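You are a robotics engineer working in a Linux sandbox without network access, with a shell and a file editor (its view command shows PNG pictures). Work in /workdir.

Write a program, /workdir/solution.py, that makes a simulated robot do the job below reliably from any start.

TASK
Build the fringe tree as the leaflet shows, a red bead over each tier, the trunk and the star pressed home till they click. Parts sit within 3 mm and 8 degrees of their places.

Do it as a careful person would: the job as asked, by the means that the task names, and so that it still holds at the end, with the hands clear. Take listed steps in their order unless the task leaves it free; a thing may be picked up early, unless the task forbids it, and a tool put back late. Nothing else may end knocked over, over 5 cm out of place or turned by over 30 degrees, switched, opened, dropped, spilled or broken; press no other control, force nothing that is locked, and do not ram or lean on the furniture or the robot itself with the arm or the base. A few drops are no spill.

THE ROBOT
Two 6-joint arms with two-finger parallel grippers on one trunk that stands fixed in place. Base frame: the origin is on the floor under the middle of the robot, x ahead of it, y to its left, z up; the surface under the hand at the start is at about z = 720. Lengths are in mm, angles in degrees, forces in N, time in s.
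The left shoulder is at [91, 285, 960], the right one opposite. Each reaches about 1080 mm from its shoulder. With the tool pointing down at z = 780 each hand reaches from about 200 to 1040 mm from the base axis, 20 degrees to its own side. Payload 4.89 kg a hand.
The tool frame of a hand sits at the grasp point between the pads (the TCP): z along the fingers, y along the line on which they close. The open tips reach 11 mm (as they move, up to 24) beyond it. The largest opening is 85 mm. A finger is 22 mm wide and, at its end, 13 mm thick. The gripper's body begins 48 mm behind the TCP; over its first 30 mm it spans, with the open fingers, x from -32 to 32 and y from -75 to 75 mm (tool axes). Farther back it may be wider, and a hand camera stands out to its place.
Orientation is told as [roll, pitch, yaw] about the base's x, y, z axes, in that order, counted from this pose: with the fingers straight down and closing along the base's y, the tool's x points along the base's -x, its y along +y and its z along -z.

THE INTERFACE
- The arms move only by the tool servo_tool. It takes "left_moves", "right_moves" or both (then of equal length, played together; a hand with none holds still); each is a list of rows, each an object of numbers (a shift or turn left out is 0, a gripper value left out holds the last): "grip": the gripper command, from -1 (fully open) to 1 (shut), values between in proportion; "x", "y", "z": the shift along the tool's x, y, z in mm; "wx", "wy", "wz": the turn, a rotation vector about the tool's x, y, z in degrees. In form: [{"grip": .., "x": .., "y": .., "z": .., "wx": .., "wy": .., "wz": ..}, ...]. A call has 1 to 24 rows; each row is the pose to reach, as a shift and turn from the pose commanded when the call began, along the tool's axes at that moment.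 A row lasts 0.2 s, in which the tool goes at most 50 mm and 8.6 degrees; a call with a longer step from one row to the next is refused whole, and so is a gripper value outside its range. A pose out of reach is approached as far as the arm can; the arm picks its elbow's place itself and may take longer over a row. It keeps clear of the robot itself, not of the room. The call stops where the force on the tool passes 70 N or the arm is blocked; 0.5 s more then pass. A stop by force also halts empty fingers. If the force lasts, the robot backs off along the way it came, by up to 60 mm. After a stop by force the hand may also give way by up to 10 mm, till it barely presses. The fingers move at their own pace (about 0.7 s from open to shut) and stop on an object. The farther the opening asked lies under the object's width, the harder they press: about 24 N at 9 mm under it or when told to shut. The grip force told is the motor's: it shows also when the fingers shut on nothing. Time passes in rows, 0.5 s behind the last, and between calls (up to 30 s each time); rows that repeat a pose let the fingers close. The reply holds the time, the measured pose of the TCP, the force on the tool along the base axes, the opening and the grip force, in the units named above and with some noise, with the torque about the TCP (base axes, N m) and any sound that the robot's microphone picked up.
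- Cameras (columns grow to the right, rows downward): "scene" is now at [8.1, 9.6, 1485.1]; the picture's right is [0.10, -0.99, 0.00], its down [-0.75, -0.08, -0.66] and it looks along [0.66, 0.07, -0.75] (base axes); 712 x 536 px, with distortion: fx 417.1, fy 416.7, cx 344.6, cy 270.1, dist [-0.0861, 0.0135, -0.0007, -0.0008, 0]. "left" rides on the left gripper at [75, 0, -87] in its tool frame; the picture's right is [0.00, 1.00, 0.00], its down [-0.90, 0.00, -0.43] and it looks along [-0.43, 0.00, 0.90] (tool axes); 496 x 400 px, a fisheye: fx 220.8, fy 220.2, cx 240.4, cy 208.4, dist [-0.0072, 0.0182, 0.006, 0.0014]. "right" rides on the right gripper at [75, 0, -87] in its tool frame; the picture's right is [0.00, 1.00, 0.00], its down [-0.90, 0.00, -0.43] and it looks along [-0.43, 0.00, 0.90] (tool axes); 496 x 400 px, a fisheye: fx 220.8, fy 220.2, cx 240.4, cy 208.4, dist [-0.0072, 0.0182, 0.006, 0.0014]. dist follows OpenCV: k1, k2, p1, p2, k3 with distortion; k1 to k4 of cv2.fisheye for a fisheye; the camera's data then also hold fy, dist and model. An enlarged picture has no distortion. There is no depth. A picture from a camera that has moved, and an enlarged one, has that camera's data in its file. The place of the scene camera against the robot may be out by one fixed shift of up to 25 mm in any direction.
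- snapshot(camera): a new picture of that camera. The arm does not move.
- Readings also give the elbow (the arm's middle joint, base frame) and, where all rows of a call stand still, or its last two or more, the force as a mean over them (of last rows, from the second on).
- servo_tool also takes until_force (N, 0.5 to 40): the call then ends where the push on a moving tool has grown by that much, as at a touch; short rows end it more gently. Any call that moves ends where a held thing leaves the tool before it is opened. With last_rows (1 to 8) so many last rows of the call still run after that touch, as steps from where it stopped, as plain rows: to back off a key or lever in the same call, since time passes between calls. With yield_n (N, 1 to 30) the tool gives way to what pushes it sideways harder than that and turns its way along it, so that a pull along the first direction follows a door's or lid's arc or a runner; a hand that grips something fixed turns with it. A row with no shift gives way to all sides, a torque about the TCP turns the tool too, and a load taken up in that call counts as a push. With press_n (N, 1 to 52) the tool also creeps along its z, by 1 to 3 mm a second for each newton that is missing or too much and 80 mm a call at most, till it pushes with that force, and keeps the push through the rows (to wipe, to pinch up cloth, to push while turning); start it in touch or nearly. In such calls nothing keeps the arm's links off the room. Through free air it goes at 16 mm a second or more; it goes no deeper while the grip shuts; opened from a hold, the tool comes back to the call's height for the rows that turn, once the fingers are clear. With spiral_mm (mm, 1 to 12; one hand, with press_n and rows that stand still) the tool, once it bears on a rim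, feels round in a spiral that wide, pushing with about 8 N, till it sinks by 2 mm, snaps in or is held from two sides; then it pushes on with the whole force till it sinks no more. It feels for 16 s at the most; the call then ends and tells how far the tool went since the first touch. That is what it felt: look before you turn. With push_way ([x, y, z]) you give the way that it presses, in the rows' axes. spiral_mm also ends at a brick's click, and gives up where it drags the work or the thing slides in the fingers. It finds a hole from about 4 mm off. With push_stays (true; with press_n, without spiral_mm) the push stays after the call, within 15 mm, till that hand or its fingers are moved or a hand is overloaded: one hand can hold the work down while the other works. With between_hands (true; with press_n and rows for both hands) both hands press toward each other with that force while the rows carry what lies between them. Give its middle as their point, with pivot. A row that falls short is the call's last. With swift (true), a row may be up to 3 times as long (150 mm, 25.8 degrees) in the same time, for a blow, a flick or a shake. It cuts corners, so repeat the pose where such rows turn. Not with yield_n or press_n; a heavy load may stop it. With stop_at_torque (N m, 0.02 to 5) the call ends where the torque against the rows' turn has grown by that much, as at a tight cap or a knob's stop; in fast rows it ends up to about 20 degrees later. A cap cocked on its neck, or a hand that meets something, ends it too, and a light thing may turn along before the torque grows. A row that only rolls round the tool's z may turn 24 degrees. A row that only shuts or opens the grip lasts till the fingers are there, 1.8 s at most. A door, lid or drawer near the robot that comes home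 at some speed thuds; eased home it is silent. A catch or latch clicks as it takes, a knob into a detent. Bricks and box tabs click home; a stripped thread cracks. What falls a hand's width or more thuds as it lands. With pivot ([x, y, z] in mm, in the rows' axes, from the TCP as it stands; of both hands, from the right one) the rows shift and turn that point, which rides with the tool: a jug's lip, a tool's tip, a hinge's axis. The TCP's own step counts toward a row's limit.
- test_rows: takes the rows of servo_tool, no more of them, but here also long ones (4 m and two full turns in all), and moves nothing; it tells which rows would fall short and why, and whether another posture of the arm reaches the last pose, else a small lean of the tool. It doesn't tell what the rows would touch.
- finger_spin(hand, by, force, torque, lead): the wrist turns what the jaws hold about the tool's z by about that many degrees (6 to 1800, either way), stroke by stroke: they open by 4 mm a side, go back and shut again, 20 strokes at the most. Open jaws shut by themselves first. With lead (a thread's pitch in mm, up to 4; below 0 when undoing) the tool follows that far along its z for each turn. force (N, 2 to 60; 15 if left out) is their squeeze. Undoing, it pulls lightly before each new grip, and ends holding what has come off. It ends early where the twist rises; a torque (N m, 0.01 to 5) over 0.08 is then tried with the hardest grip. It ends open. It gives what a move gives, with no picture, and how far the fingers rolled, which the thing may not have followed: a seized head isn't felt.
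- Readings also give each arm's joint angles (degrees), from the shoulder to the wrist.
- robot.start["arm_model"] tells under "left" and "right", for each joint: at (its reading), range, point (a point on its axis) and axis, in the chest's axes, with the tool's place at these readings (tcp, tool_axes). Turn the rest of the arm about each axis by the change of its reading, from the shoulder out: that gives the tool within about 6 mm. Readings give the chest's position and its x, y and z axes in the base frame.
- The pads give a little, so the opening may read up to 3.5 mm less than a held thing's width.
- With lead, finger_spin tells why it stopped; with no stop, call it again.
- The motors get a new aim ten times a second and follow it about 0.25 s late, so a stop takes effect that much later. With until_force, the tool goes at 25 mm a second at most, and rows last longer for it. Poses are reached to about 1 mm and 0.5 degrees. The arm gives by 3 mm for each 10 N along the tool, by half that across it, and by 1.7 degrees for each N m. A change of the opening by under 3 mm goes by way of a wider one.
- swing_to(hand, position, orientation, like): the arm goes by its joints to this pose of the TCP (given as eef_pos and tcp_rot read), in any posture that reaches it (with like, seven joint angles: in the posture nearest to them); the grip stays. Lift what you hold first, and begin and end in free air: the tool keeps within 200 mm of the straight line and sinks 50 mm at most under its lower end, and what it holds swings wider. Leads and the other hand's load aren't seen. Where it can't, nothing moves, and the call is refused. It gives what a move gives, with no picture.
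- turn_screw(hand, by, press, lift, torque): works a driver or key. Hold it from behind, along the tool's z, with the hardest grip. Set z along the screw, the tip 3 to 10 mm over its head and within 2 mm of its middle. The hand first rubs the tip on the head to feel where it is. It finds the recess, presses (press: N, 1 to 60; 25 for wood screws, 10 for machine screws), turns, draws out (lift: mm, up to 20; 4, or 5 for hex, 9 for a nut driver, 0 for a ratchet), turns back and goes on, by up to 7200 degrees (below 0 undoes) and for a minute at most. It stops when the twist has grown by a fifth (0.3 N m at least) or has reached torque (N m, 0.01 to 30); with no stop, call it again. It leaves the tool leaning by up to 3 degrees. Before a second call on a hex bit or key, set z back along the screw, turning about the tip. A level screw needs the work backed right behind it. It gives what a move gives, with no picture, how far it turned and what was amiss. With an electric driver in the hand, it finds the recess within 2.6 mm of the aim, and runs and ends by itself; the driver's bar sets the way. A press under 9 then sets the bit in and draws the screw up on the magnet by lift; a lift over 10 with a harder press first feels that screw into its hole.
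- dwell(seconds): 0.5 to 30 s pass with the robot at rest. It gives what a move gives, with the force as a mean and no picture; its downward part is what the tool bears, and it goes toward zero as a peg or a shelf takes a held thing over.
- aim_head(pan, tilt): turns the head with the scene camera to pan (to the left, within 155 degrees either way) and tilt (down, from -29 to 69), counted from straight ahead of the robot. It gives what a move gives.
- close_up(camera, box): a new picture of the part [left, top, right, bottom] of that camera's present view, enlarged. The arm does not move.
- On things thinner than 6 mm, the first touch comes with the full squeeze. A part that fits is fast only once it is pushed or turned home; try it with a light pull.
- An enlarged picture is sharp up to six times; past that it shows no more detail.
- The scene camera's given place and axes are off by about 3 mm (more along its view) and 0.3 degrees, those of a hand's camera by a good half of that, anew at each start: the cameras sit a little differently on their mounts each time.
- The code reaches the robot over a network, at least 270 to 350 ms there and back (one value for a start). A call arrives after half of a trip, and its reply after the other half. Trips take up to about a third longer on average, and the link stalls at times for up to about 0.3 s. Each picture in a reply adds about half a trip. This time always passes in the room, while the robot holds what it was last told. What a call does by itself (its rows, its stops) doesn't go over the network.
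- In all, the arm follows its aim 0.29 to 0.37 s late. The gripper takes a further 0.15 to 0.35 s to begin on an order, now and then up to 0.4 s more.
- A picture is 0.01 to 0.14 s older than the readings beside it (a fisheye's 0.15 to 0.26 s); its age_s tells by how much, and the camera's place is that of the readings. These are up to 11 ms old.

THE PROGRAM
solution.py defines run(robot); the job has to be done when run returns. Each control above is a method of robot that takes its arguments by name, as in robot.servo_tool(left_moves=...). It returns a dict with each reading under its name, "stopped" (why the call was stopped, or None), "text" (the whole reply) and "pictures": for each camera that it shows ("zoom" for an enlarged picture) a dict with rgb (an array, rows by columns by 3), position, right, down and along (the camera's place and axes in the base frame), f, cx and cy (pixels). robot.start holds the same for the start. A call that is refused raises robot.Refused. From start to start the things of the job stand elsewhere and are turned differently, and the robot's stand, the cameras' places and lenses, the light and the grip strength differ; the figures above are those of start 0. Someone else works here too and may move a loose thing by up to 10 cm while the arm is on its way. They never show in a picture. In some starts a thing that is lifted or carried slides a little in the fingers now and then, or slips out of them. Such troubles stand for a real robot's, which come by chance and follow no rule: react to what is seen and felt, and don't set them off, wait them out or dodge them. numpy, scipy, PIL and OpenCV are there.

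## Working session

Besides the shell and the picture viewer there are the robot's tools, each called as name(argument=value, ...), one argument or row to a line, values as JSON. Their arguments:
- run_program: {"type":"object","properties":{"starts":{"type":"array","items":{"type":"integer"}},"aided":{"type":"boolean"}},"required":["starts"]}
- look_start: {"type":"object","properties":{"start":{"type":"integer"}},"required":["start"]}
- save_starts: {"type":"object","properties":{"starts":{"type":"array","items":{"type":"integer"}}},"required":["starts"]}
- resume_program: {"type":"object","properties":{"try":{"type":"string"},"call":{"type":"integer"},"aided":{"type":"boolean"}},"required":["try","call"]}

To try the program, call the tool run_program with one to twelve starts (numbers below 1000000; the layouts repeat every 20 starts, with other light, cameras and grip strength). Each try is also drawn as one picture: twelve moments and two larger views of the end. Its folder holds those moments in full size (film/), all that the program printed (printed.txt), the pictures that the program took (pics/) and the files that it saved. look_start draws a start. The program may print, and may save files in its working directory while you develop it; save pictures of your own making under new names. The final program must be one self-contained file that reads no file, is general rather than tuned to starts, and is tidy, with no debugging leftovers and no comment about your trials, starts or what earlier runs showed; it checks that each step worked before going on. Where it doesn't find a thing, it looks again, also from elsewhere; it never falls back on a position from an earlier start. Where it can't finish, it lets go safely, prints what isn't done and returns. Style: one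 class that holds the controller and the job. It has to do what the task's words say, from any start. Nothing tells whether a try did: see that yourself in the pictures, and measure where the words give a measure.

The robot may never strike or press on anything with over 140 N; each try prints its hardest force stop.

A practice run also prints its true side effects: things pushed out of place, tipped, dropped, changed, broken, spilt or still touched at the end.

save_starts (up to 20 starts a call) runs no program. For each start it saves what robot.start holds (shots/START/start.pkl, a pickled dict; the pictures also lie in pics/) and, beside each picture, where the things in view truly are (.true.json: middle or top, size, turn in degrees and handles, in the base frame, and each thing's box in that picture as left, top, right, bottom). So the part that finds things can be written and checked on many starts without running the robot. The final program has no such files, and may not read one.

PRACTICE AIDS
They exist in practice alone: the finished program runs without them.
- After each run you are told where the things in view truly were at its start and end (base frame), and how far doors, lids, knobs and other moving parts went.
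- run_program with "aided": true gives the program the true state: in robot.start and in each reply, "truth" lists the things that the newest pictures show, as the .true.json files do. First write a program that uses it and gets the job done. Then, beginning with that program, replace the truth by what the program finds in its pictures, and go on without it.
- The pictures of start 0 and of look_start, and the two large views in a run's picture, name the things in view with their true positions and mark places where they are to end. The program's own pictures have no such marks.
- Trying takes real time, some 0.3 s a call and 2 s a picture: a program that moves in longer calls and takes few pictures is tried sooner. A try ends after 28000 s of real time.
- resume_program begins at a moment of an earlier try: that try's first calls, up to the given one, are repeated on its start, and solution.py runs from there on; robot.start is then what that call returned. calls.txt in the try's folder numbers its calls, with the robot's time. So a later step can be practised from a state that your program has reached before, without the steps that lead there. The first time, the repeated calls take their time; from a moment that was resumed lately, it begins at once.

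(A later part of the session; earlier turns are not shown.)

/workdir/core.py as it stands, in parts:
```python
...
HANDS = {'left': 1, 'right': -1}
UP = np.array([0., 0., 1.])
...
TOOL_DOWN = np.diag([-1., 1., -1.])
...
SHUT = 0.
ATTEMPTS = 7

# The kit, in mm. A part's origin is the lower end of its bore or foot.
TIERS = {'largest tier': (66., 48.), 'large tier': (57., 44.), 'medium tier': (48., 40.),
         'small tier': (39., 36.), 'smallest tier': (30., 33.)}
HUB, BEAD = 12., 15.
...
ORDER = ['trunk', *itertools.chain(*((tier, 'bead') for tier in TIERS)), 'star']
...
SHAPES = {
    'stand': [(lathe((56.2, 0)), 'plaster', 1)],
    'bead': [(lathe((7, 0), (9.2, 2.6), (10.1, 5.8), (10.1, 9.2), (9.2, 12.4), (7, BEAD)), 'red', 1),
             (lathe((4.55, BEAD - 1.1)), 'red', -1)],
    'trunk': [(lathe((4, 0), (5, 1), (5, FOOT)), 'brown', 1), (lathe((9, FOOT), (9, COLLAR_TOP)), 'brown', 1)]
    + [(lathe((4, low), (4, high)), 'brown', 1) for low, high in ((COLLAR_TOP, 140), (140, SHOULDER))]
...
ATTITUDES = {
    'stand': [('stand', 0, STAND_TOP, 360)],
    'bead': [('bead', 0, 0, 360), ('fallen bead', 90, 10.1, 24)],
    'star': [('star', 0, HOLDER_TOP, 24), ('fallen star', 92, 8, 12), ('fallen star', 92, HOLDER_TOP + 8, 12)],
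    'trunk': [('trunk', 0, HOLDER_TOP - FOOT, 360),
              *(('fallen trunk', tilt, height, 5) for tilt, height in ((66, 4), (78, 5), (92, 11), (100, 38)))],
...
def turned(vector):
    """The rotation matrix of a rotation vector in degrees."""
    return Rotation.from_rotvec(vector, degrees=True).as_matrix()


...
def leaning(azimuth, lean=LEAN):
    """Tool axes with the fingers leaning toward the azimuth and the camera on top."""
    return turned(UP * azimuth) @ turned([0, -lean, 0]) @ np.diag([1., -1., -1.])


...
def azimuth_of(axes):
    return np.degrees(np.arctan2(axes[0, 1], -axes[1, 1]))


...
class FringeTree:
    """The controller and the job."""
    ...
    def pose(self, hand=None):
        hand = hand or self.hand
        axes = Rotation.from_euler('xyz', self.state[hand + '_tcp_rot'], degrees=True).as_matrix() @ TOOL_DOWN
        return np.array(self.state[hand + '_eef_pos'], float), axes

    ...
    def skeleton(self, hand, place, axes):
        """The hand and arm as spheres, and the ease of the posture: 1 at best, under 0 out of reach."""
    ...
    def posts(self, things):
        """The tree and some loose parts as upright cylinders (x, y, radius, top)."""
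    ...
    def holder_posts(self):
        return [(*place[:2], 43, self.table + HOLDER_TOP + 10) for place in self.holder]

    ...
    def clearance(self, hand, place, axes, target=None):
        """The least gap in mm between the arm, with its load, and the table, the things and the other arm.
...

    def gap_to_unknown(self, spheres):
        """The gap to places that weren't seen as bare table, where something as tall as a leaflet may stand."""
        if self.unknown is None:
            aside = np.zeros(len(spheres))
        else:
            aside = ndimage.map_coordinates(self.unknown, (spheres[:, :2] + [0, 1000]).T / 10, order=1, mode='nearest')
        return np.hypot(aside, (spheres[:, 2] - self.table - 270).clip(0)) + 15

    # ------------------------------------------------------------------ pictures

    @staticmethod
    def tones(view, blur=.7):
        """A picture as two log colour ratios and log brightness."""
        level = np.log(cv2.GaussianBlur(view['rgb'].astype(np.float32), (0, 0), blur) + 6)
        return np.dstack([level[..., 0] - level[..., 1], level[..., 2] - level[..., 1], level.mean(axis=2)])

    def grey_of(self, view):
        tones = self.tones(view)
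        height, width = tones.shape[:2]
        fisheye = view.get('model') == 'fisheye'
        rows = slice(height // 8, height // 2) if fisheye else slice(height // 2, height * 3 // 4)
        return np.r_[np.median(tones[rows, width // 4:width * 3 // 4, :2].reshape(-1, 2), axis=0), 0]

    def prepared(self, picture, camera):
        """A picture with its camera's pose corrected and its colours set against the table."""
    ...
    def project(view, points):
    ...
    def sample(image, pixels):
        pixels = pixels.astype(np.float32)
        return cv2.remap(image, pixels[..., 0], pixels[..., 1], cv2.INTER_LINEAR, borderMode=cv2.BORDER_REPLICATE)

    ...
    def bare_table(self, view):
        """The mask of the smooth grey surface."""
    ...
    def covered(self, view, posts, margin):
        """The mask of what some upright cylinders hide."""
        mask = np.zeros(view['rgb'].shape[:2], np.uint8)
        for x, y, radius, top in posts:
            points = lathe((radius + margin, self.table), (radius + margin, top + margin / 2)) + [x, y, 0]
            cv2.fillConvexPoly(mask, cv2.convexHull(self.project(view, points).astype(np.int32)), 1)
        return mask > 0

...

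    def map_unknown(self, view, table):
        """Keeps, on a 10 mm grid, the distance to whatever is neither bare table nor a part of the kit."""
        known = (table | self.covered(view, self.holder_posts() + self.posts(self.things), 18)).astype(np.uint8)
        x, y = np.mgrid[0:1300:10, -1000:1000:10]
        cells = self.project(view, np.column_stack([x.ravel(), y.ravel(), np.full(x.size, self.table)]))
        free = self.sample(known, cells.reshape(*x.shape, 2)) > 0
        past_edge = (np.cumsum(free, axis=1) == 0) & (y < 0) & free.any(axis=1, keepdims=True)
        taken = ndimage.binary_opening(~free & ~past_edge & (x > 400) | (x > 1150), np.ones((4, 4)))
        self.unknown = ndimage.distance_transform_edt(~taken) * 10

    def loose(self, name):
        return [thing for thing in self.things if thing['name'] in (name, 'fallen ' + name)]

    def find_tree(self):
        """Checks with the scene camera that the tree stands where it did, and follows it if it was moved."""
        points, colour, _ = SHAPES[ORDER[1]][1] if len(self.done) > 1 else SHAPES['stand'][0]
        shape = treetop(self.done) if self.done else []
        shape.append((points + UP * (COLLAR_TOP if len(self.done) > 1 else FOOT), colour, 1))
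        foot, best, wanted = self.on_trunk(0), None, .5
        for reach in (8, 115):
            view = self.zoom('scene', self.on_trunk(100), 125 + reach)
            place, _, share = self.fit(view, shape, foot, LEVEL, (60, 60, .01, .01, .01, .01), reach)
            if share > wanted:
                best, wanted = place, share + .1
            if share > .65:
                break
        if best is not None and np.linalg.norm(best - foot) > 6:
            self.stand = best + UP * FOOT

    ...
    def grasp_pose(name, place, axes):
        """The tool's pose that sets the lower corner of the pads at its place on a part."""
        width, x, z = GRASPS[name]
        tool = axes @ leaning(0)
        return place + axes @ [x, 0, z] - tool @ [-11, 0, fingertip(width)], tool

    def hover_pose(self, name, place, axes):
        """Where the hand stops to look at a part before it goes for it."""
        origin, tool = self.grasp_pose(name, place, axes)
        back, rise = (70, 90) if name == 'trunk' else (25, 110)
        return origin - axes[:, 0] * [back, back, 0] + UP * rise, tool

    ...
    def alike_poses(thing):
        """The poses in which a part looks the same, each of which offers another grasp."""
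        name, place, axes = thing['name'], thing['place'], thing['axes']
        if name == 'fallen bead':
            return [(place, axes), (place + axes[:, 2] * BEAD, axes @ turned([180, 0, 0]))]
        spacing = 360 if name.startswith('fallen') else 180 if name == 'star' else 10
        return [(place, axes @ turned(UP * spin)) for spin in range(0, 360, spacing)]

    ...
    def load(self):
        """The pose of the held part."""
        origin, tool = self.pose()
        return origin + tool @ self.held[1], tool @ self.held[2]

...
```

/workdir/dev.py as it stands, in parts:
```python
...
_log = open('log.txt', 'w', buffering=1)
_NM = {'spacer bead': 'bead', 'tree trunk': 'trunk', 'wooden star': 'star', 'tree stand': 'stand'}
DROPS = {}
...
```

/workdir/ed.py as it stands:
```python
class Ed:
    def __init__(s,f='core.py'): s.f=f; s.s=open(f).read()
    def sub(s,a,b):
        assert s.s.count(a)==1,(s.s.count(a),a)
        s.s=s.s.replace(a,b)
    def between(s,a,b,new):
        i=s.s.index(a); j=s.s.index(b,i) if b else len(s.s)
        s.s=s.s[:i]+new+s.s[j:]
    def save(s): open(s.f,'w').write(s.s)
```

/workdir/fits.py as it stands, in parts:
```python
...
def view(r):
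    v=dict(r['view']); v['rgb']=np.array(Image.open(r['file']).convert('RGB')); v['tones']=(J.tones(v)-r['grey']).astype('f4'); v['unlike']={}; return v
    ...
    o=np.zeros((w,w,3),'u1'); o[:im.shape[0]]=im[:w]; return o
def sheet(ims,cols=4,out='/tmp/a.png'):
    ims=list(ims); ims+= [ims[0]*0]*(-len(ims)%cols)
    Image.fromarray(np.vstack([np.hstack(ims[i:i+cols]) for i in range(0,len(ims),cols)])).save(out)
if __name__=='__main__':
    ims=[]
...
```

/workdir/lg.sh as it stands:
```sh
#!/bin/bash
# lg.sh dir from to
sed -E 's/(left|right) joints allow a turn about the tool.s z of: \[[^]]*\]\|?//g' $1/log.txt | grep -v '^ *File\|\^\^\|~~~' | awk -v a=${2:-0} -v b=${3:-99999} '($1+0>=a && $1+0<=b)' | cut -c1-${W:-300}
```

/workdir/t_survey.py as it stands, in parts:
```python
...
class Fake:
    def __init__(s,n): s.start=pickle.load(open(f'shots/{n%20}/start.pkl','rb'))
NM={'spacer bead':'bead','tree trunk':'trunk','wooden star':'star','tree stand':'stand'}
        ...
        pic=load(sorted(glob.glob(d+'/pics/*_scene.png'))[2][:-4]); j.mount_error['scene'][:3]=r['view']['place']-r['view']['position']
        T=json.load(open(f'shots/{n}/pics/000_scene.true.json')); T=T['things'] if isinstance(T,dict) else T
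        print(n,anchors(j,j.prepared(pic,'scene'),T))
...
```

View /workdir/runs/015_start3/pics/394_scene.png

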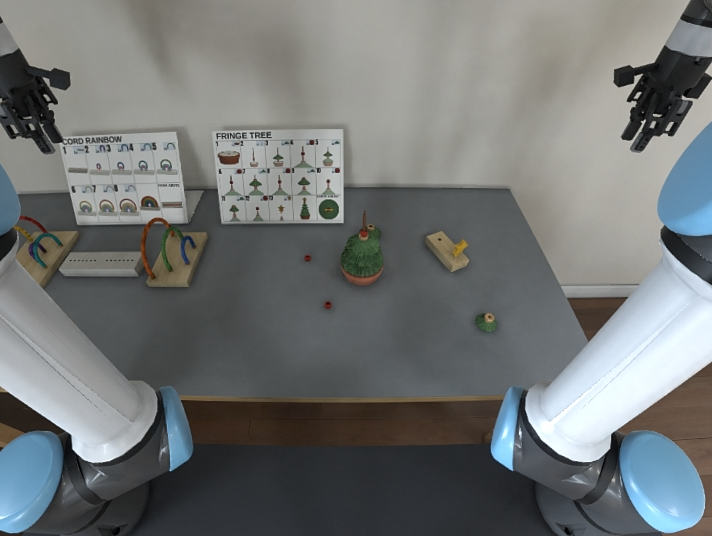

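```bash
cd /workdir && cat an.py | head -20; cat > t_plan.py <<'E'
import pickle,glob,json,time,sys
from core import *
from an import load
NM={'spacer bead':'bead','tree trunk':'trunk','wooden star':'star','tree stand':'stand'}
def nm(t): return NM.get(t['name'],t['name'].replace(' fringe',''))
class Fake:
    def __init__(s,n): s.start=pickle.load(open(f'shots/{n%20}/start.pkl','rb'))
def setpose(j,hand,place,axes):
    j.state[hand+'_eef_pos']=list(place); j.state[hand+'_tcp_rot']=list(Rotation.from_matrix(axes@TOOL_DOWN.T).as_euler('xyz',degrees=True))
def parked(j):
    for h,s in HANDS.items(): setpose(j,h,j.arms[h]['base']+[540,s*150,240],leaning(180+s*100,0))
def world(n):
    j=FringeTree(Fake(n)); parked(j)
    T=json.load(open(f'shots/{n}/pics/000_scene.true.json'))['things']
    for t in T:
        c=np.array(t['centre'],float); name=nm(t)
        if name=='stand': j.stand=np.r_[c[:2],766]
        elif name in SHAPES:
            z=ATTITUDES[name][0][2]
            j.things.append(dict(name=name,place=np.r_[c[:2],720+z],axes=turned(UP*t['yaw'])))
    tr,st=(j.loose(x)[0]['place'] for x in ('trunk','star'))
    j.holder=np.linspace(tr,st,3)
    return j,T
if __name__=='__main__':
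    j,T=world(3)
    j.done=ORDER[:7]; j.things=j.loose('small tier')+j.loose('smallest tier')
    v=j.prepared(load('runs/015_start3/pics/394_scene'),'scene'); j.grey['scene']=j.grey_of(v); v=j.prepared(v,'scene')
    j.map_unknown(v,j.bare_table(v))
    th=j.things[0]
    for hand in HANDS:
        for pose in j.alike_poses(th):
            place,tool=j.grasp_pose(th['name'],*pose); hover=j.hover_pose(th['name'],*pose)
            e=j.skeleton(hand,place,tool)[1],j.skeleton(hand,*hover)[1]
            if min(e)>-.5:
                u=j.unknown; a=j.clearance(hand,place,tool,th),j.clearance(hand,*hover,th)
                j.unknown=u*0+500; b=j.clearance(hand,place,tool,th),j.clearance(hand,*hover,th); j.unknown=u
                print(hand,round(azimuth_of(tool)),np.round(e,2),np.round(a),np.round(b))
    cv2.imwrite('/tmp/a.png',cv2.resize(np.clip(j.unknown,0,255).astype('u1')[::-1,::-1],None,fx=4,fy=4,interpolation=0))
E
python t_plan.py
```

```text
import json,numpy as np,cv2
from PIL import Image
def load(p):
    c=json.load(open(p+'.json')); c={k:(np.array(v,float) if isinstance(v,list) else v) for k,v in c.items()}
    c['rgb']=np.array(Image.open(p+'.png').convert('RGB')); return c
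def ray(c,u,v):
    return c['along']+c['right']*(u-c['cx'])/c['f']+c['down']*(v-c['cy'])/c['f']
def onplane(c,u,v,n,d):
    r=ray(c,u,v); n=np.array(n,float); return c['position']+r*(d-n@c['position'])/(n@r)
def rect(c,o,ex,ey,half,res):
    """resample the picture on the plane through o, with grid ticks"""
    o,ex,ey=map(lambda a:np.array(a,float),(o,ex,ey))
    a=np.arange(-half[0],half[0],res); b=np.arange(half[1],-half[1],-res)
    P=o+a[None,:,None]*ex+b[:,None,None]*ey-c['position']
    z=P@c['along']; u=c['cx']+c['f']*(P@c['right'])/z; v=c['cy']+c['f']*(P@c['down'])/z
    im=cv2.remap(c['rgb'],u.astype('f4'),v.astype('f4'),cv2.INTER_CUBIC)
    return im
def grid(im,half,res,step,off=(0,0)):
    im=im.copy()
    for k in np.arange(-400,400,step):
left -117 [-0.16 -0.34] [-100. -100.] [-100. -100.]
left -107 [0.47 0.41] [-30. -25.] [27. 66.]
left -97 [1 1] [-15.  -3.] [16. 50.]
left -87 [1 1] [ 7. -2.] [ 7. 36.]
left -77 [1 1] [-4. -2.] [-4. 24.]
left -67 [1 1] [-10.   7.] [-10.  17.]
left -57 [1 1] [-12.  14.] [-12.  14.]
left -47 [1 1] [-12.  18.] [-12.  18.]
left -37 [0.21 0.25] [-13.  18.] [-13.  18.]
left -17 [-0.11 -0.09] [-100. -100.] [-100. -100.]
left -7 [0.72 0.78] [-42. -15.] [-42. -15.]
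left 3 [1 1] [-34.   0.] [-34.   0.]
left 13 [1 1] [-31.  15.] [-31.  15.]
left 23 [1 1] [-45.   5.] [-45.   5.]
left 33 [0.71 0.84] [-44.   2.] [-44.   2.]
left 43 [0.25 0.26] [-36.  16.] [-36.  16.]
left 53 [-0.27 -0.39] [-100. -100.] [-100. -100.]
right -77 [ 0.28 -0.02] [  -4. -100.] [  -4. -100.]
right -67 [0.89 0.69] [-12.   7.] [-12.  17.]
right -57 [1 1] [-35.  14.] [-35.  14.]
right -47 [1 1] [-36.  12.] [-36.  12.]
right -37 [1 1] [-45.  16.] [-45.  16.]
right -27 [1 1] [-34.   4.] [-34.   4.]
right -17 [1 1] [-40. -13.] [-40. -13.]
right -7 [1 1] [-42. -15.] [-42. -15.]
right 3 [0.17 0.21] [-34.   0.] [-34.   0.]
right 23 [-0.03  0.01] [-100.   18.] [-100.   18.]
right 33 [0.84 0.9 ] [-12.  15.] [-12.  15.]
right 43 [1 1] [-11.  16.] [-11.  16.]
right 53 [1 1] [-5.  9.] [-5. 22.]
right 63 [1 1] [-30.  -9.] [ 5. 33.]
right 73 [1 1] [-30. -12.] [14. 47.]
right 83 [1 1] [-30. -13.] [25. 63.]
right 93 [1 1] [-30. -12.] [38. 79.]
right 103 [1 1] [-30.   8.] [51. 96.]
right 113 [0.8  0.53] [-30.  33.] [ 60. 112.]
right 123 [ 0.14 -0.21] [ -27. -100.] [  60. -100.]
```

View /tmp/a.png

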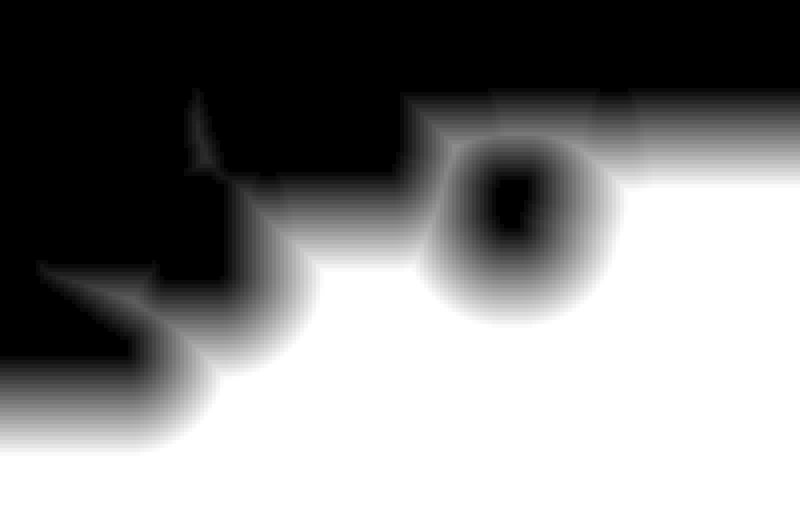

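```bash
cd /workdir && python - <<'E'
from ed import Ed
e=Ed()
e.between('''    def gap_to_unknown(self, spheres):''','''    # ------------------------------------------------------------------ pictures''','''    def gap_to_unknown(self, spheres):
        """The gap to whatever else may stand on the table; before the first look, that is all of the table."""
        if self.unknown is None:
            return (spheres[:, 2] - self.table - TALLEST).clip(0) + 15
        cells = (spheres[:, :3] - [0, -1000, self.table]) / GRID
        return ndimage.map_coordinates(self.unknown, cells.T, order=1, mode='nearest') + 15

''')
e.between('''    def map_unknown(self, view, table):''','''    def loose(self, name):''','''    def map_unknown(self, view, table):
        """Keeps, on a grid, the distance to whatever is neither bare table nor a part of the kit.

        Such a thing is taken to be as tall as it can be without hiding table that is in view.
        """
        x, y, z = np.mgrid[0:1300:GRID[0], -1000:1000:GRID[1], 0:2 * TALLEST:GRID[2]]
        points = np.column_stack([x.ravel(), y.ravel(), self.table + (z.ravel() - GRID[2]).clip(0)])
        pixels = self.project(view, points).reshape(len(x), -1, 2)
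        bare, kit = (self.sample(mask.astype(np.uint8), pixels).reshape(x.shape) > 0
                     for mask in (table, self.covered(view, self.holder_posts() + self.posts(self.things), 18)))
        free = (bare | kit)[..., :1]
        past_edge = (np.cumsum(free, axis=1) == 0) & (y < 0) & free.any(axis=1, keepdims=True)
        taken = ndimage.binary_opening(~free & ~past_edge & (x > 400), np.ones((4, 4, 1)))
        taken &= (np.cumsum(bare, axis=2) == 0) & (z <= TALLEST)
        self.unknown = ndimage.distance_transform_edt(~taken & (x <= 1150), sampling=GRID)

''')
e.sub("ATTEMPTS = 7\n","ATTEMPTS = 7\nTALLEST = 270\nGRID = (10, 10, 30)\n")
e.save()
E
sed -i 's/np.clip(j.unknown,0,255)/np.clip(np.hstack([j.unknown[...,k] for k in (0,3,8)]),0,255)/; s/fx=4,fy=4/fx=2,fy=2/' t_plan.py; time python t_plan.py | grep right; W=230 ./lg.sh runs/015_start8 262 300
```

```text
right -77 [ 0.28 -0.02] [  -4. -100.] [  -4. -100.]
right -67 [0.89 0.69] [-12.   7.] [-12.  17.]
right -57 [1 1] [-35.  14.] [-35.  14.]
right -47 [1 1] [-36.  12.] [-36.  12.]
right -37 [1 1] [-45.  16.] [-45.  16.]
right -27 [1 1] [-34.   4.] [-34.   4.]
right -17 [1 1] [-40. -13.] [-40. -13.]
right -7 [1 1] [-42. -15.] [-42. -15.]
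right 3 [0.17 0.21] [-34.   0.] [-34.   0.]
right 23 [-0.03  0.01] [-100.   18.] [-100.   18.]
right 33 [0.84 0.9 ] [-12.  15.] [-12.  15.]
right 43 [1 1] [-11.  16.] [-11.  16.]
right 53 [1 1] [-5. 22.] [-5. 22.]
right 63 [1 1] [ 5. 33.] [ 5. 33.]
right 73 [1 1] [14. 47.] [14. 47.]
right 83 [1 1] [25. 63.] [25. 63.]
right 93 [1 1] [38. 79.] [38. 79.]
right 103 [1 1] [51. 96.] [51. 96.]
right 113 [0.8  0.53] [ 60. 112.] [ 60. 112.]
right 123 [ 0.14 -0.21] [  60. -100.] [  60. -100.]
 262  539.9      servo r 1  [579.0, -93.8, 775.4] F [-0.2, 0.1, 1.2] w 24.0 25.1 
 262  539.9   held [-14.2, -0.0, 25.4] tilt 0.1
 263  543.9     servo r 13  [560.2, -28.0, 1026.6] F [-0.5, 0.2, 0.3] w 24.0 25.1 
 264  543.9   inspect
 264  543.9    FIT 204 inspect medium tier [563.4, -18.4, 1000.1] moved [-0.3, 0.4, 0.7] turn [0.0, 2.5, 0.0] share 0.66 ERR [-0.8, -0.7, 0.2] tilt 2/1
 264  543.9   held [-13.8, -0.4, 24.7] tilt 2.5
 265  543.9   FIT 205 find_tip trunk [595.8, 72.6, 742.2] moved [0.1, 0.3, -0.0] turn [0.0, 0.0, -0.0] share 0.99 ERR [-0.2, -0.4, 0.2] tilt 0/0
 266  548.0     servo r 10  [591.2, 61.3, 984.8] F [0.1, 0.9, 0.4] w 24.0 25.1 
 267  549.4     servo r 2  [592.2, 62.4, 984.6] F [0.8, -0.6, 0.2] w 24.0 25.5 
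 267  549.4   lower 12 4
 268  551.6      servo r 6 {'until_force': 4} [592.2, 61.4, 973.1] F [0.6, -0.6, -0.6] w 24.0 24.8 
 268  551.6   -> 0.42 load [595.8, 72.0, 947.1]
 268  551.6   lower 8 6
 269  554.0      servo r 7 {'until_force': 6} [592.3, 62.1, 963.7] F [0.1, -0.4, 0.0] w 24.0 24.6 
 269  554.0   -> 0.02 load [595.9, 72.7, 937.7]
 269  554.0   lower 25 8
 270  558.2      servo r 16 {'until_force': 8} [592.4, 62.2, 890.9] F [0.3, 0.7, -0.1] w 24.0 24.6 
 270  558.2   -> -0.2 load [596.1, 73.0, 865.0]
 270  558.2   lower 7 4
 271  560.3      servo r 8 {'until_force': 4} [591.9, 62.2, 886.7] F [-0.2, -1.8, 0.5] w 24.0 24.7 TOUCH 6
 271  560.3   -> 5.55 load [595.6, 72.9, 860.7]
 271  560.3   let_go
 272  561.9      servo r 1  [591.9, 62.2, 886.7] F [0.2, -0.3, 0.8] w 41.1 0.1 
 273  563.9      servo r 5  [573.2, 12.2, 929.1] F [0.1, 0.1, 0.4] w 41.1 0.0 
 273  563.9  mount bead
 274  569.4     servo r 20  [599.9, -573.0, 1201.7] F [0.6, 0.6, 0.2] w 41.1 0.1 
 275  569.4   FIT 206 find_tree trunk [597.5, 72.4, 742.2] moved [1.7, -0.1, -0.0] turn [0.0, 0.0, -0.0] share 0.74 ERR [1.5, -0.6, 0.2] tilt 0/0
 275  569.4   survey
 276  569.4   things smallest(796, -375) small(715, 402) fallen bead(700, 197) star(601, -240) fallen bead(464, 71) fallen bead(483, 17) stand [595.8, 72.6, 766.2]
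 276  569.4   pick bead
 276  569.4    plan_pick
 276  569.4    -> fallen bead [464.4, 71.0, 730.3] left az -177
 277  576.5      servo l 19  [464.4, 70.2, 857.0] F [-0.5, -0.4, 0.3] w 38.3 0.0 
 278  576.5    FIT 207 locate fallen bead [480.5, 71.3, 730.2] moved [0.0, 0.4, -1.1] turn [-4.6, -0.0, -0.0] share 0.68 ERR [-3.0, -0.6, 3.2] tilt 90/0
 279  579.2      servo l 5  [463.6, 69.5, 768.8] F [0.6, -0.2, -0.1] w 38.3 0.0 
 280  579.2    FIT 208 locate fallen bead [478.8, 70.6, 730.1] moved [0.2, 0.5, 1.8] turn [3.5, 0.0, 0.0] share 0.41 ERR [-4.7, -0.9, 3.1] tilt 90/0
 280  579.2   !! mount bead RuntimeError('the fallen bead is not where it was')
 280  579.2  mount bead
 281  585.9     servo l 21  [600.3, 570.9, 1200.6] F [-0.5, 0.4, -0.9] w 38.3 0.1 
 282  585.9   FIT 209 find_tree trunk [597.5, 72.5, 742.2] moved [1.7, -0.1, -0.0] turn [0.0, 0.0, -0.0] share 0.74 ERR [1.5, -0.5, 0.2] tilt 0/0
 282  585.9   sits bead
 283  585.9    FIT 210 side_view trunk [598.0, 72.2, 742.2] moved [2.2, -0.4, -0.0] turn [0.0, 0.0, 0.0] share 0.45 ERR [2.0, -0.8, 0.2] tilt 0/0
 283  585.9    FIT 211 sits trunk [595.8, 72.6, 742.2] moved [0.0, 0.0, 0.0] turn [0.0, 0.0, 0.0] share 0.00 ERR [-0.2, -0.4, 0.2] tilt 0/0
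 283  585.9   -> False load None
 283  585.9   survey
 285  585.9    REC bead scene [469.0, 73.0] -> fallen bead 0.5s 1.00 #216 fallen bead ERR [-4.2, 0.4, 3.3] tilt 90/0; 0.79 #212 bead 
 285  585.9   things smallest(796, -375) small(715, 402) fallen bead(700, 197) star(601, -240) fallen bead(483, 17) fallen bead(464, 70) stand [595.8, 72.6, 766.2]
 285  585.9   pick bead
 285  585.9    plan_pick
 285  585.9    -> fallen bead [483.5, 17.9, 730.3] right az -173
 286  595.8      servo r 22  [481.9, 18.8, 860.0] F [0.3, 0.2, 0.2] w 38.4 0.1 
 287  595.8    FIT 218 locate fallen bead [499.7, 20.9, 730.2] moved [0.0, -1.1, -1.4] turn [-5.3, -0.0, -0.0] share 0.68 ERR [-2.6, 0.3, 3.2] tilt 90/0
 288  598.5      servo r 5  [482.5, 16.8, 767.7] F [-0.5, -0.9, -0.1] w 37.9 0.1 
 289  598.5    FIT 219 locate fallen bead [498.7, 20.3, 730.1] moved [0.2, 0.3, 1.1] turn [1.7, 0.0, -0.0] share 0.42 ERR [-3.7, -0.0, 3.0] tilt 90/0
 289  598.5   !! mount bead RuntimeError('the fallen bead is not where it was')
 289  598.5  mount bead
 290  603.6     servo r 13  [610.9, -297.1, 1027.6] F [0.1, -0.1, 0.1] w 38.3 0.1 
 291  607.0     servo r 12  [601.5, -568.5, 1201.8] F [-0.3, -0.4, -0.7] w 38.3 0.0 
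 292  607.0   FIT 220 find_tree trunk [597.5, 72.4, 742.2] moved [1.7, -0.2, -0.0] turn [0.0, 0.0, -0.0] share 0.74 ERR [1.5, -0.6, 0.2] tilt 0/0
 292  607.0   sits bead
 293  607.0    FIT 221 side_view trunk [598.0, 72.2, 742.2] moved [2.2, -0.4, 0.0] turn [0.0, 0.0, 0.0] share 0.45 ERR [2.0, -0.8, 0.2] tilt 0/0
 293  607.0    FIT 222 sits trunk [595.8, 72.6, 742.2] moved [0.0, 0.0, 0.0] turn [0.0, 0.0, 0.0] share 0.00 ERR [-0.2, -0.4, 0.2] tilt 0/0
 293  607.0   -> False load None
 293  607.0   survey
 295  607.0    REC bead scene [487.0, 20.0] -> fallen bead 0.5s 1.00 #225 fallen bead ERR [-4.0, -0.2, 3.3] tilt 90/0; 0.75 #223 bead 
 295  607.0   things smallest(796, -375) small(715, 402) fallen bead(700, 197) star(601, -240) fallen bead(464, 70) fallen bead(483, 17) stand [595.8, 72.6, 766.2]
 295  607.0   pick bead
 295  607.0    plan_pick
 295  607.0    -> fallen bead [464.4, 70.7, 730.3] left az -175
 296  616.2      servo l 18  [462.4, 73.3, 854.5] F [0.5, 0.0, 0.0] w 38.3 0.2 
 297  616.2    FIT 229 locate fallen bead [480.1, 71.3, 730.2] moved [0.1, 0.7, -0.7] turn [-3.1, 0.0, -0.0] share 0.67 ERR [-3.3, -0.7, 3.2] tilt 90/0
 298  619.0      servo l 5  [463.5, 66.9, 770.2] F [0.1, -0.2, 0.1] w 38.3 0.1 
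 299  619.0    FIT 230 locate fallen bead [479.0, 71.2, 730.0] moved [0.2, -0.0, 1.1] turn [-0.3, 0.0, -0.0] share 0.42 ERR [-4.4, -0.9, 3.0] tilt 90/0
 299  619.0   !! mount bead RuntimeError('the fallen bead is not where it was')
 299  619.0  mount bead
 300  625.6     servo l 21  [598.5, 569.0, 1201.4] F [-0.1, -0.2, 0.5] w 38.3 0.0 
real	0m2.772s
user	0m1.993s
sys	0m1.184s
```

View /tmp/a.png

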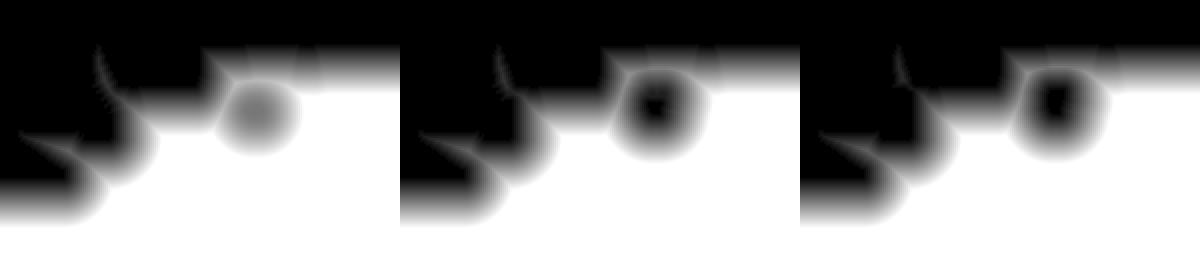

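```bash
cd /workdir && cat stats.py; python stats.py 013; python stats.py 015; grep -h "locate.*bead" runs/015_*/log.txt | awk '{$1=$1};1' | sed -E 's/moved.*share/share/' | cut -c1-150 | head -60
```

```text
import sys,glob,collections
from fits import *
G=collections.defaultdict(list)
for pat in sys.argv[1:]:
  for d in sorted(glob.glob('runs/'+pat+'_start*')):
    for r in records(d):
        if r['caller']=='recognise': continue
        nm=r['name']; nm='tier' if 'tier' in nm else nm
        e=r['err'] if r['err'] is not None else np.zeros(3)
        G[r['caller'],nm].append((np.hypot(*e[:2]),e[2],r['out'][2],d[5:].replace('start',''),r['n']))
for k,v in sorted(G.items()):
    a=np.array([x[:3] for x in v]); w=v[a[:,0].argmax()]; l=v[a[:,2].argmin()]
    print('%-11s %-12s n=%3d xy %.1f %.1f %.1f (%s:%d) | z %.1f..%.1f..%.1f | share %.2f (%s:%d) p10 %.2f'%(*k,len(v),np.median(a[:,0]),np.percentile(a[:,0],90),w[0],w[3],w[4],a[:,1].min(),np.median(a[:,1]),a[:,1].max(),l[2],l[3],l[4],np.percentile(a[:,2],10)))
find_tip    trunk        n= 11 xy 0.9 1.1 1.3 (015_3:234) | z 0.2..0.9..0.9 | share 0.91 (015_8:137) p10 0.96
find_tree   trunk        n= 74 xy 1.9 267.7 446.6 (015_19:43) | z 0.2..0.9..121.2 | share 0.62 (015_8:175) p10 0.68
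inspect     bead         n=  4 xy 0.6 1.0 1.1 (015_3:202) | z 0.8..0.9..2.8 | share 0.87 (015_3:202) p10 0.87
inspect     fallen bead  n=  1 xy 0.6 0.6 0.6 (015_8:158) | z -0.1..-0.1..-0.1 | share 0.82 (015_8:158) p10 0.82
inspect     fallen trunk n=  1 xy 0.7 0.7 0.7 (015_8:132) | z 1.7..1.7..1.7 | share 0.99 (015_8:132) p10 0.99
inspect     tier         n=  6 xy 1.1 1.4 1.5 (015_3:120) | z 0.2..1.0..1.5 | share 0.66 (015_8:204) p10 0.67
inspect     trunk        n=  1 xy 0.5 0.5 0.5 (015_3:90) | z 1.4..1.4..1.4 | share 0.97 (015_3:90) p10 0.97
locate      bead         n= 16 xy 0.5 0.9 88.6 (015_8:140) | z 0.7..1.3..1.4 | share 0.00 (015_8:140) p10 0.79
locate      fallen bead  n= 24 xy 3.4 4.6 101.8 (015_3:247) | z 0.1..3.2..3.9 | share 0.00 (015_3:247) p10 0.41
locate      fallen trunk n=  7 xy 15.7 227.4 507.3 (015_5:76) | z -74.7..-5.5..2.0 | share 0.17 (015_8:111) p10 0.27
locate      tier         n= 20 xy 0.7 1.3 1.5 (015_3:118) | z 0.2..0.8..0.9 | share 0.93 (015_3:170) p10 0.95
locate      trunk        n= 14 xy 0.9 1.1 1.3 (015_19:76) | z 0.2..0.9..1.0 | share 0.76 (015_3:87) p10 0.77
plant_trunk stand        n=  2 xy 0.8 1.2 1.2 (015_8:130) | z 0.2..0.5..0.9 | share 0.80 (015_3:88) p10 0.80
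side_view   stand        n=  2 xy 0.8 1.3 1.4 (015_8:131) | z 0.2..0.5..0.9 | share 0.94 (015_3:89) p10 0.94
side_view   trunk        n= 24 xy 1.3 2.4 2.5 (015_8:142) | z 0.2..0.9..0.9 | share 0.45 (015_8:210) p10 0.45
sight_stand stand        n= 60 xy 2.5 13.1 20.5 (015_8:58) | z -17.9..-2.6..3.3 | share 0.98 (015_3:37) p10 0.99
sits        trunk        n= 24 xy 1.1 3.0 3.1 (015_3:326) | z 0.2..0.9..2.7 | share 0.00 (015_3:137) p10 0.00
131 252.4 FIT 133 locate bead [450.0, -53.1, 720.8] share 0.96 ERR [-0.0, -0.1, 1.3] tilt 0/0
133 255.2 FIT 134 locate bead [450.4, -53.4, 720.8] share 0.95 ERR [0.4, -0.4, 1.3] tilt 0/0
146 281.7 FIT 154 locate bead [534.1, 291.1, 720.8] share 0.87 ERR [0.1, 0.1, 1.3] tilt 0/0
148 284.6 FIT 155 locate bead [534.3, 290.5, 720.8] share 0.86 ERR [0.3, -0.5, 1.3] tilt 0/0
211 428.2 FIT 200 locate bead [588.8, 225.2, 720.8] share 0.91 ERR [0.8, 0.2, 1.3] tilt 0/0
213 430.9 FIT 201 locate bead [588.5, 225.1, 720.8] share 0.96 ERR [0.5, 0.1, 1.3] tilt 0/0
270 559.4 FIT 246 locate fallen bead [496.6, -45.1, 730.9] share 0.66 ERR [-2.8, -0.1, 3.9] tilt 90/0
272 562.4 FIT 247 locate fallen bead [496.6, -45.1, 730.9] share 0.00 ERR [-50.8, -88.1, 3.9] tilt 90/0
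281 583.0 FIT 267 locate fallen bead [544.5, 43.0, 730.9] share 0.66 ERR [-2.9, -0.1, 3.9] tilt 90/0
283 586.0 FIT 268 locate fallen bead [542.9, 42.2, 730.7] share 0.39 ERR [-4.6, -0.6, 3.7] tilt 90/0
291 605.5 FIT 288 locate bead [757.0, 67.1, 720.8] share 0.86 ERR [-0.0, 0.1, 1.3] tilt 0/0
293 608.5 FIT 289 locate bead [757.3, 66.8, 720.8] share 0.79 ERR [0.3, -0.2, 1.3] tilt 0/0
306 640.2 FIT 309 locate bead [625.9, 370.8, 720.8] share 0.97 ERR [0.9, -0.2, 1.3] tilt 0/0
308 643.1 FIT 310 locate bead [625.7, 370.8, 720.9] share 0.80 ERR [0.7, -0.2, 1.4] tilt 0/0
130 271.6 FIT 139 locate bead [444.3, 253.4, 720.2] share 0.94 ERR [0.3, -0.6, 0.7] tilt 0/0
132 274.2 FIT 140 locate bead [444.3, 253.4, 720.2] share 0.00 ERR [78.3, 41.4, 0.7] tilt 0/0
139 286.5 FIT 145 locate bead [366.6, 211.5, 720.2] share 0.96 ERR [0.6, -0.5, 0.7] tilt 0/0
141 289.1 FIT 146 locate bead [366.4, 211.5, 720.2] share 0.99 ERR [0.4, -0.5, 0.7] tilt 0/0
152 310.4 FIT 156 locate fallen bead [492.6, 341.9, 730.3] share 0.84 ERR [-0.1, -1.2, 0.3] tilt 90/90
154 313.1 FIT 157 locate fallen bead [492.8, 342.0, 730.1] share 0.57 ERR [-0.1, -0.9, 0.1] tilt 90/90
212 433.1 FIT 173 locate fallen bead [480.1, 71.4, 730.2] share 0.68 ERR [-3.3, -0.6, 3.2] tilt 90/0
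214 435.7 FIT 174 locate fallen bead [479.2, 70.6, 730.1] share 0.41 ERR [-4.2, -0.9, 3.1] tilt 90/0
222 451.7 FIT 185 locate fallen bead [499.7, 20.9, 730.2] share 0.68 ERR [-2.7, 0.5, 3.2] tilt 90/0
224 454.7 FIT 186 locate fallen bead [498.6, 20.1, 730.0] share 0.42 ERR [-3.8, -0.2, 3.0] tilt 90/0
234 476.0 FIT 197 locate bead [595.9, -169.0, 720.2] share 0.92 ERR [-0.1, 0.0, 0.7] tilt 0/0
236 478.8 FIT 198 locate bead [595.5, -169.0, 720.2] share 0.83 ERR [-0.5, 0.0, 0.7] tilt 0/0
278 576.5 FIT 207 locate fallen bead [480.5, 71.3, 730.2] share 0.68 ERR [-3.0, -0.6, 3.2] tilt 90/0
280 579.2 FIT 208 locate fallen bead [478.8, 70.6, 730.1] share 0.41 ERR [-4.7, -0.9, 3.1] tilt 90/0
287 595.8 FIT 218 locate fallen bead [499.7, 20.9, 730.2] share 0.68 ERR [-2.6, 0.3, 3.2] tilt 90/0
289 598.5 FIT 219 locate fallen bead [498.7, 20.3, 730.1] share 0.42 ERR [-3.7, -0.0, 3.0] tilt 90/0
297 616.2 FIT 229 locate fallen bead [480.1, 71.3, 730.2] share 0.67 ERR [-3.3, -0.7, 3.2] tilt 90/0
299 619.0 FIT 230 locate fallen bead [479.0, 71.2, 730.0] share 0.42 ERR [-4.4, -0.9, 3.0] tilt 90/0
306 635.3 FIT 240 locate fallen bead [500.0, 20.7, 730.2] share 0.68 ERR [-2.4, 0.3, 3.2] tilt 90/0
308 638.0 FIT 241 locate fallen bead [498.7, 20.2, 730.1] share 0.42 ERR [-3.7, -0.1, 3.1] tilt 90/0
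316 655.2 FIT 251 locate fallen bead [480.3, 71.4, 730.2] share 0.68 ERR [-3.2, -0.7, 3.2] tilt 90/0
318 657.9 FIT 252 locate fallen bead [479.0, 71.0, 730.1] share 0.43 ERR [-4.4, -1.0, 3.1] tilt 90/0
325 674.3 FIT 262 locate fallen bead [500.0, 20.5, 730.2] share 0.67 ERR [-2.4, 0.1, 3.2] tilt 90/0
327 677.0 FIT 263 locate fallen bead [498.9, 20.3, 730.1] share 0.43 ERR [-3.4, -0.1, 3.1] tilt 90/0
335 694.4 FIT 273 locate fallen bead [480.1, 71.3, 730.2] share 0.68 ERR [-3.3, -0.7, 3.2] tilt 90/0
337 697.1 FIT 274 locate fallen bead [479.4, 71.0, 730.1] share 0.43 ERR [-4.0, -1.0, 3.1] tilt 90/0Traceback (most recent call last):
  File "/workdir/stats.py", line 8, in <module>
    nm=r['name']; nm='tier' if 'tier' in nm else nm
       ~^^^^^^^^
KeyError: 'name'
```

```bash
cd /workdir && python fits.py 015_8:156,157,158,207,208,145,146,198
```

```text
(no output)
```

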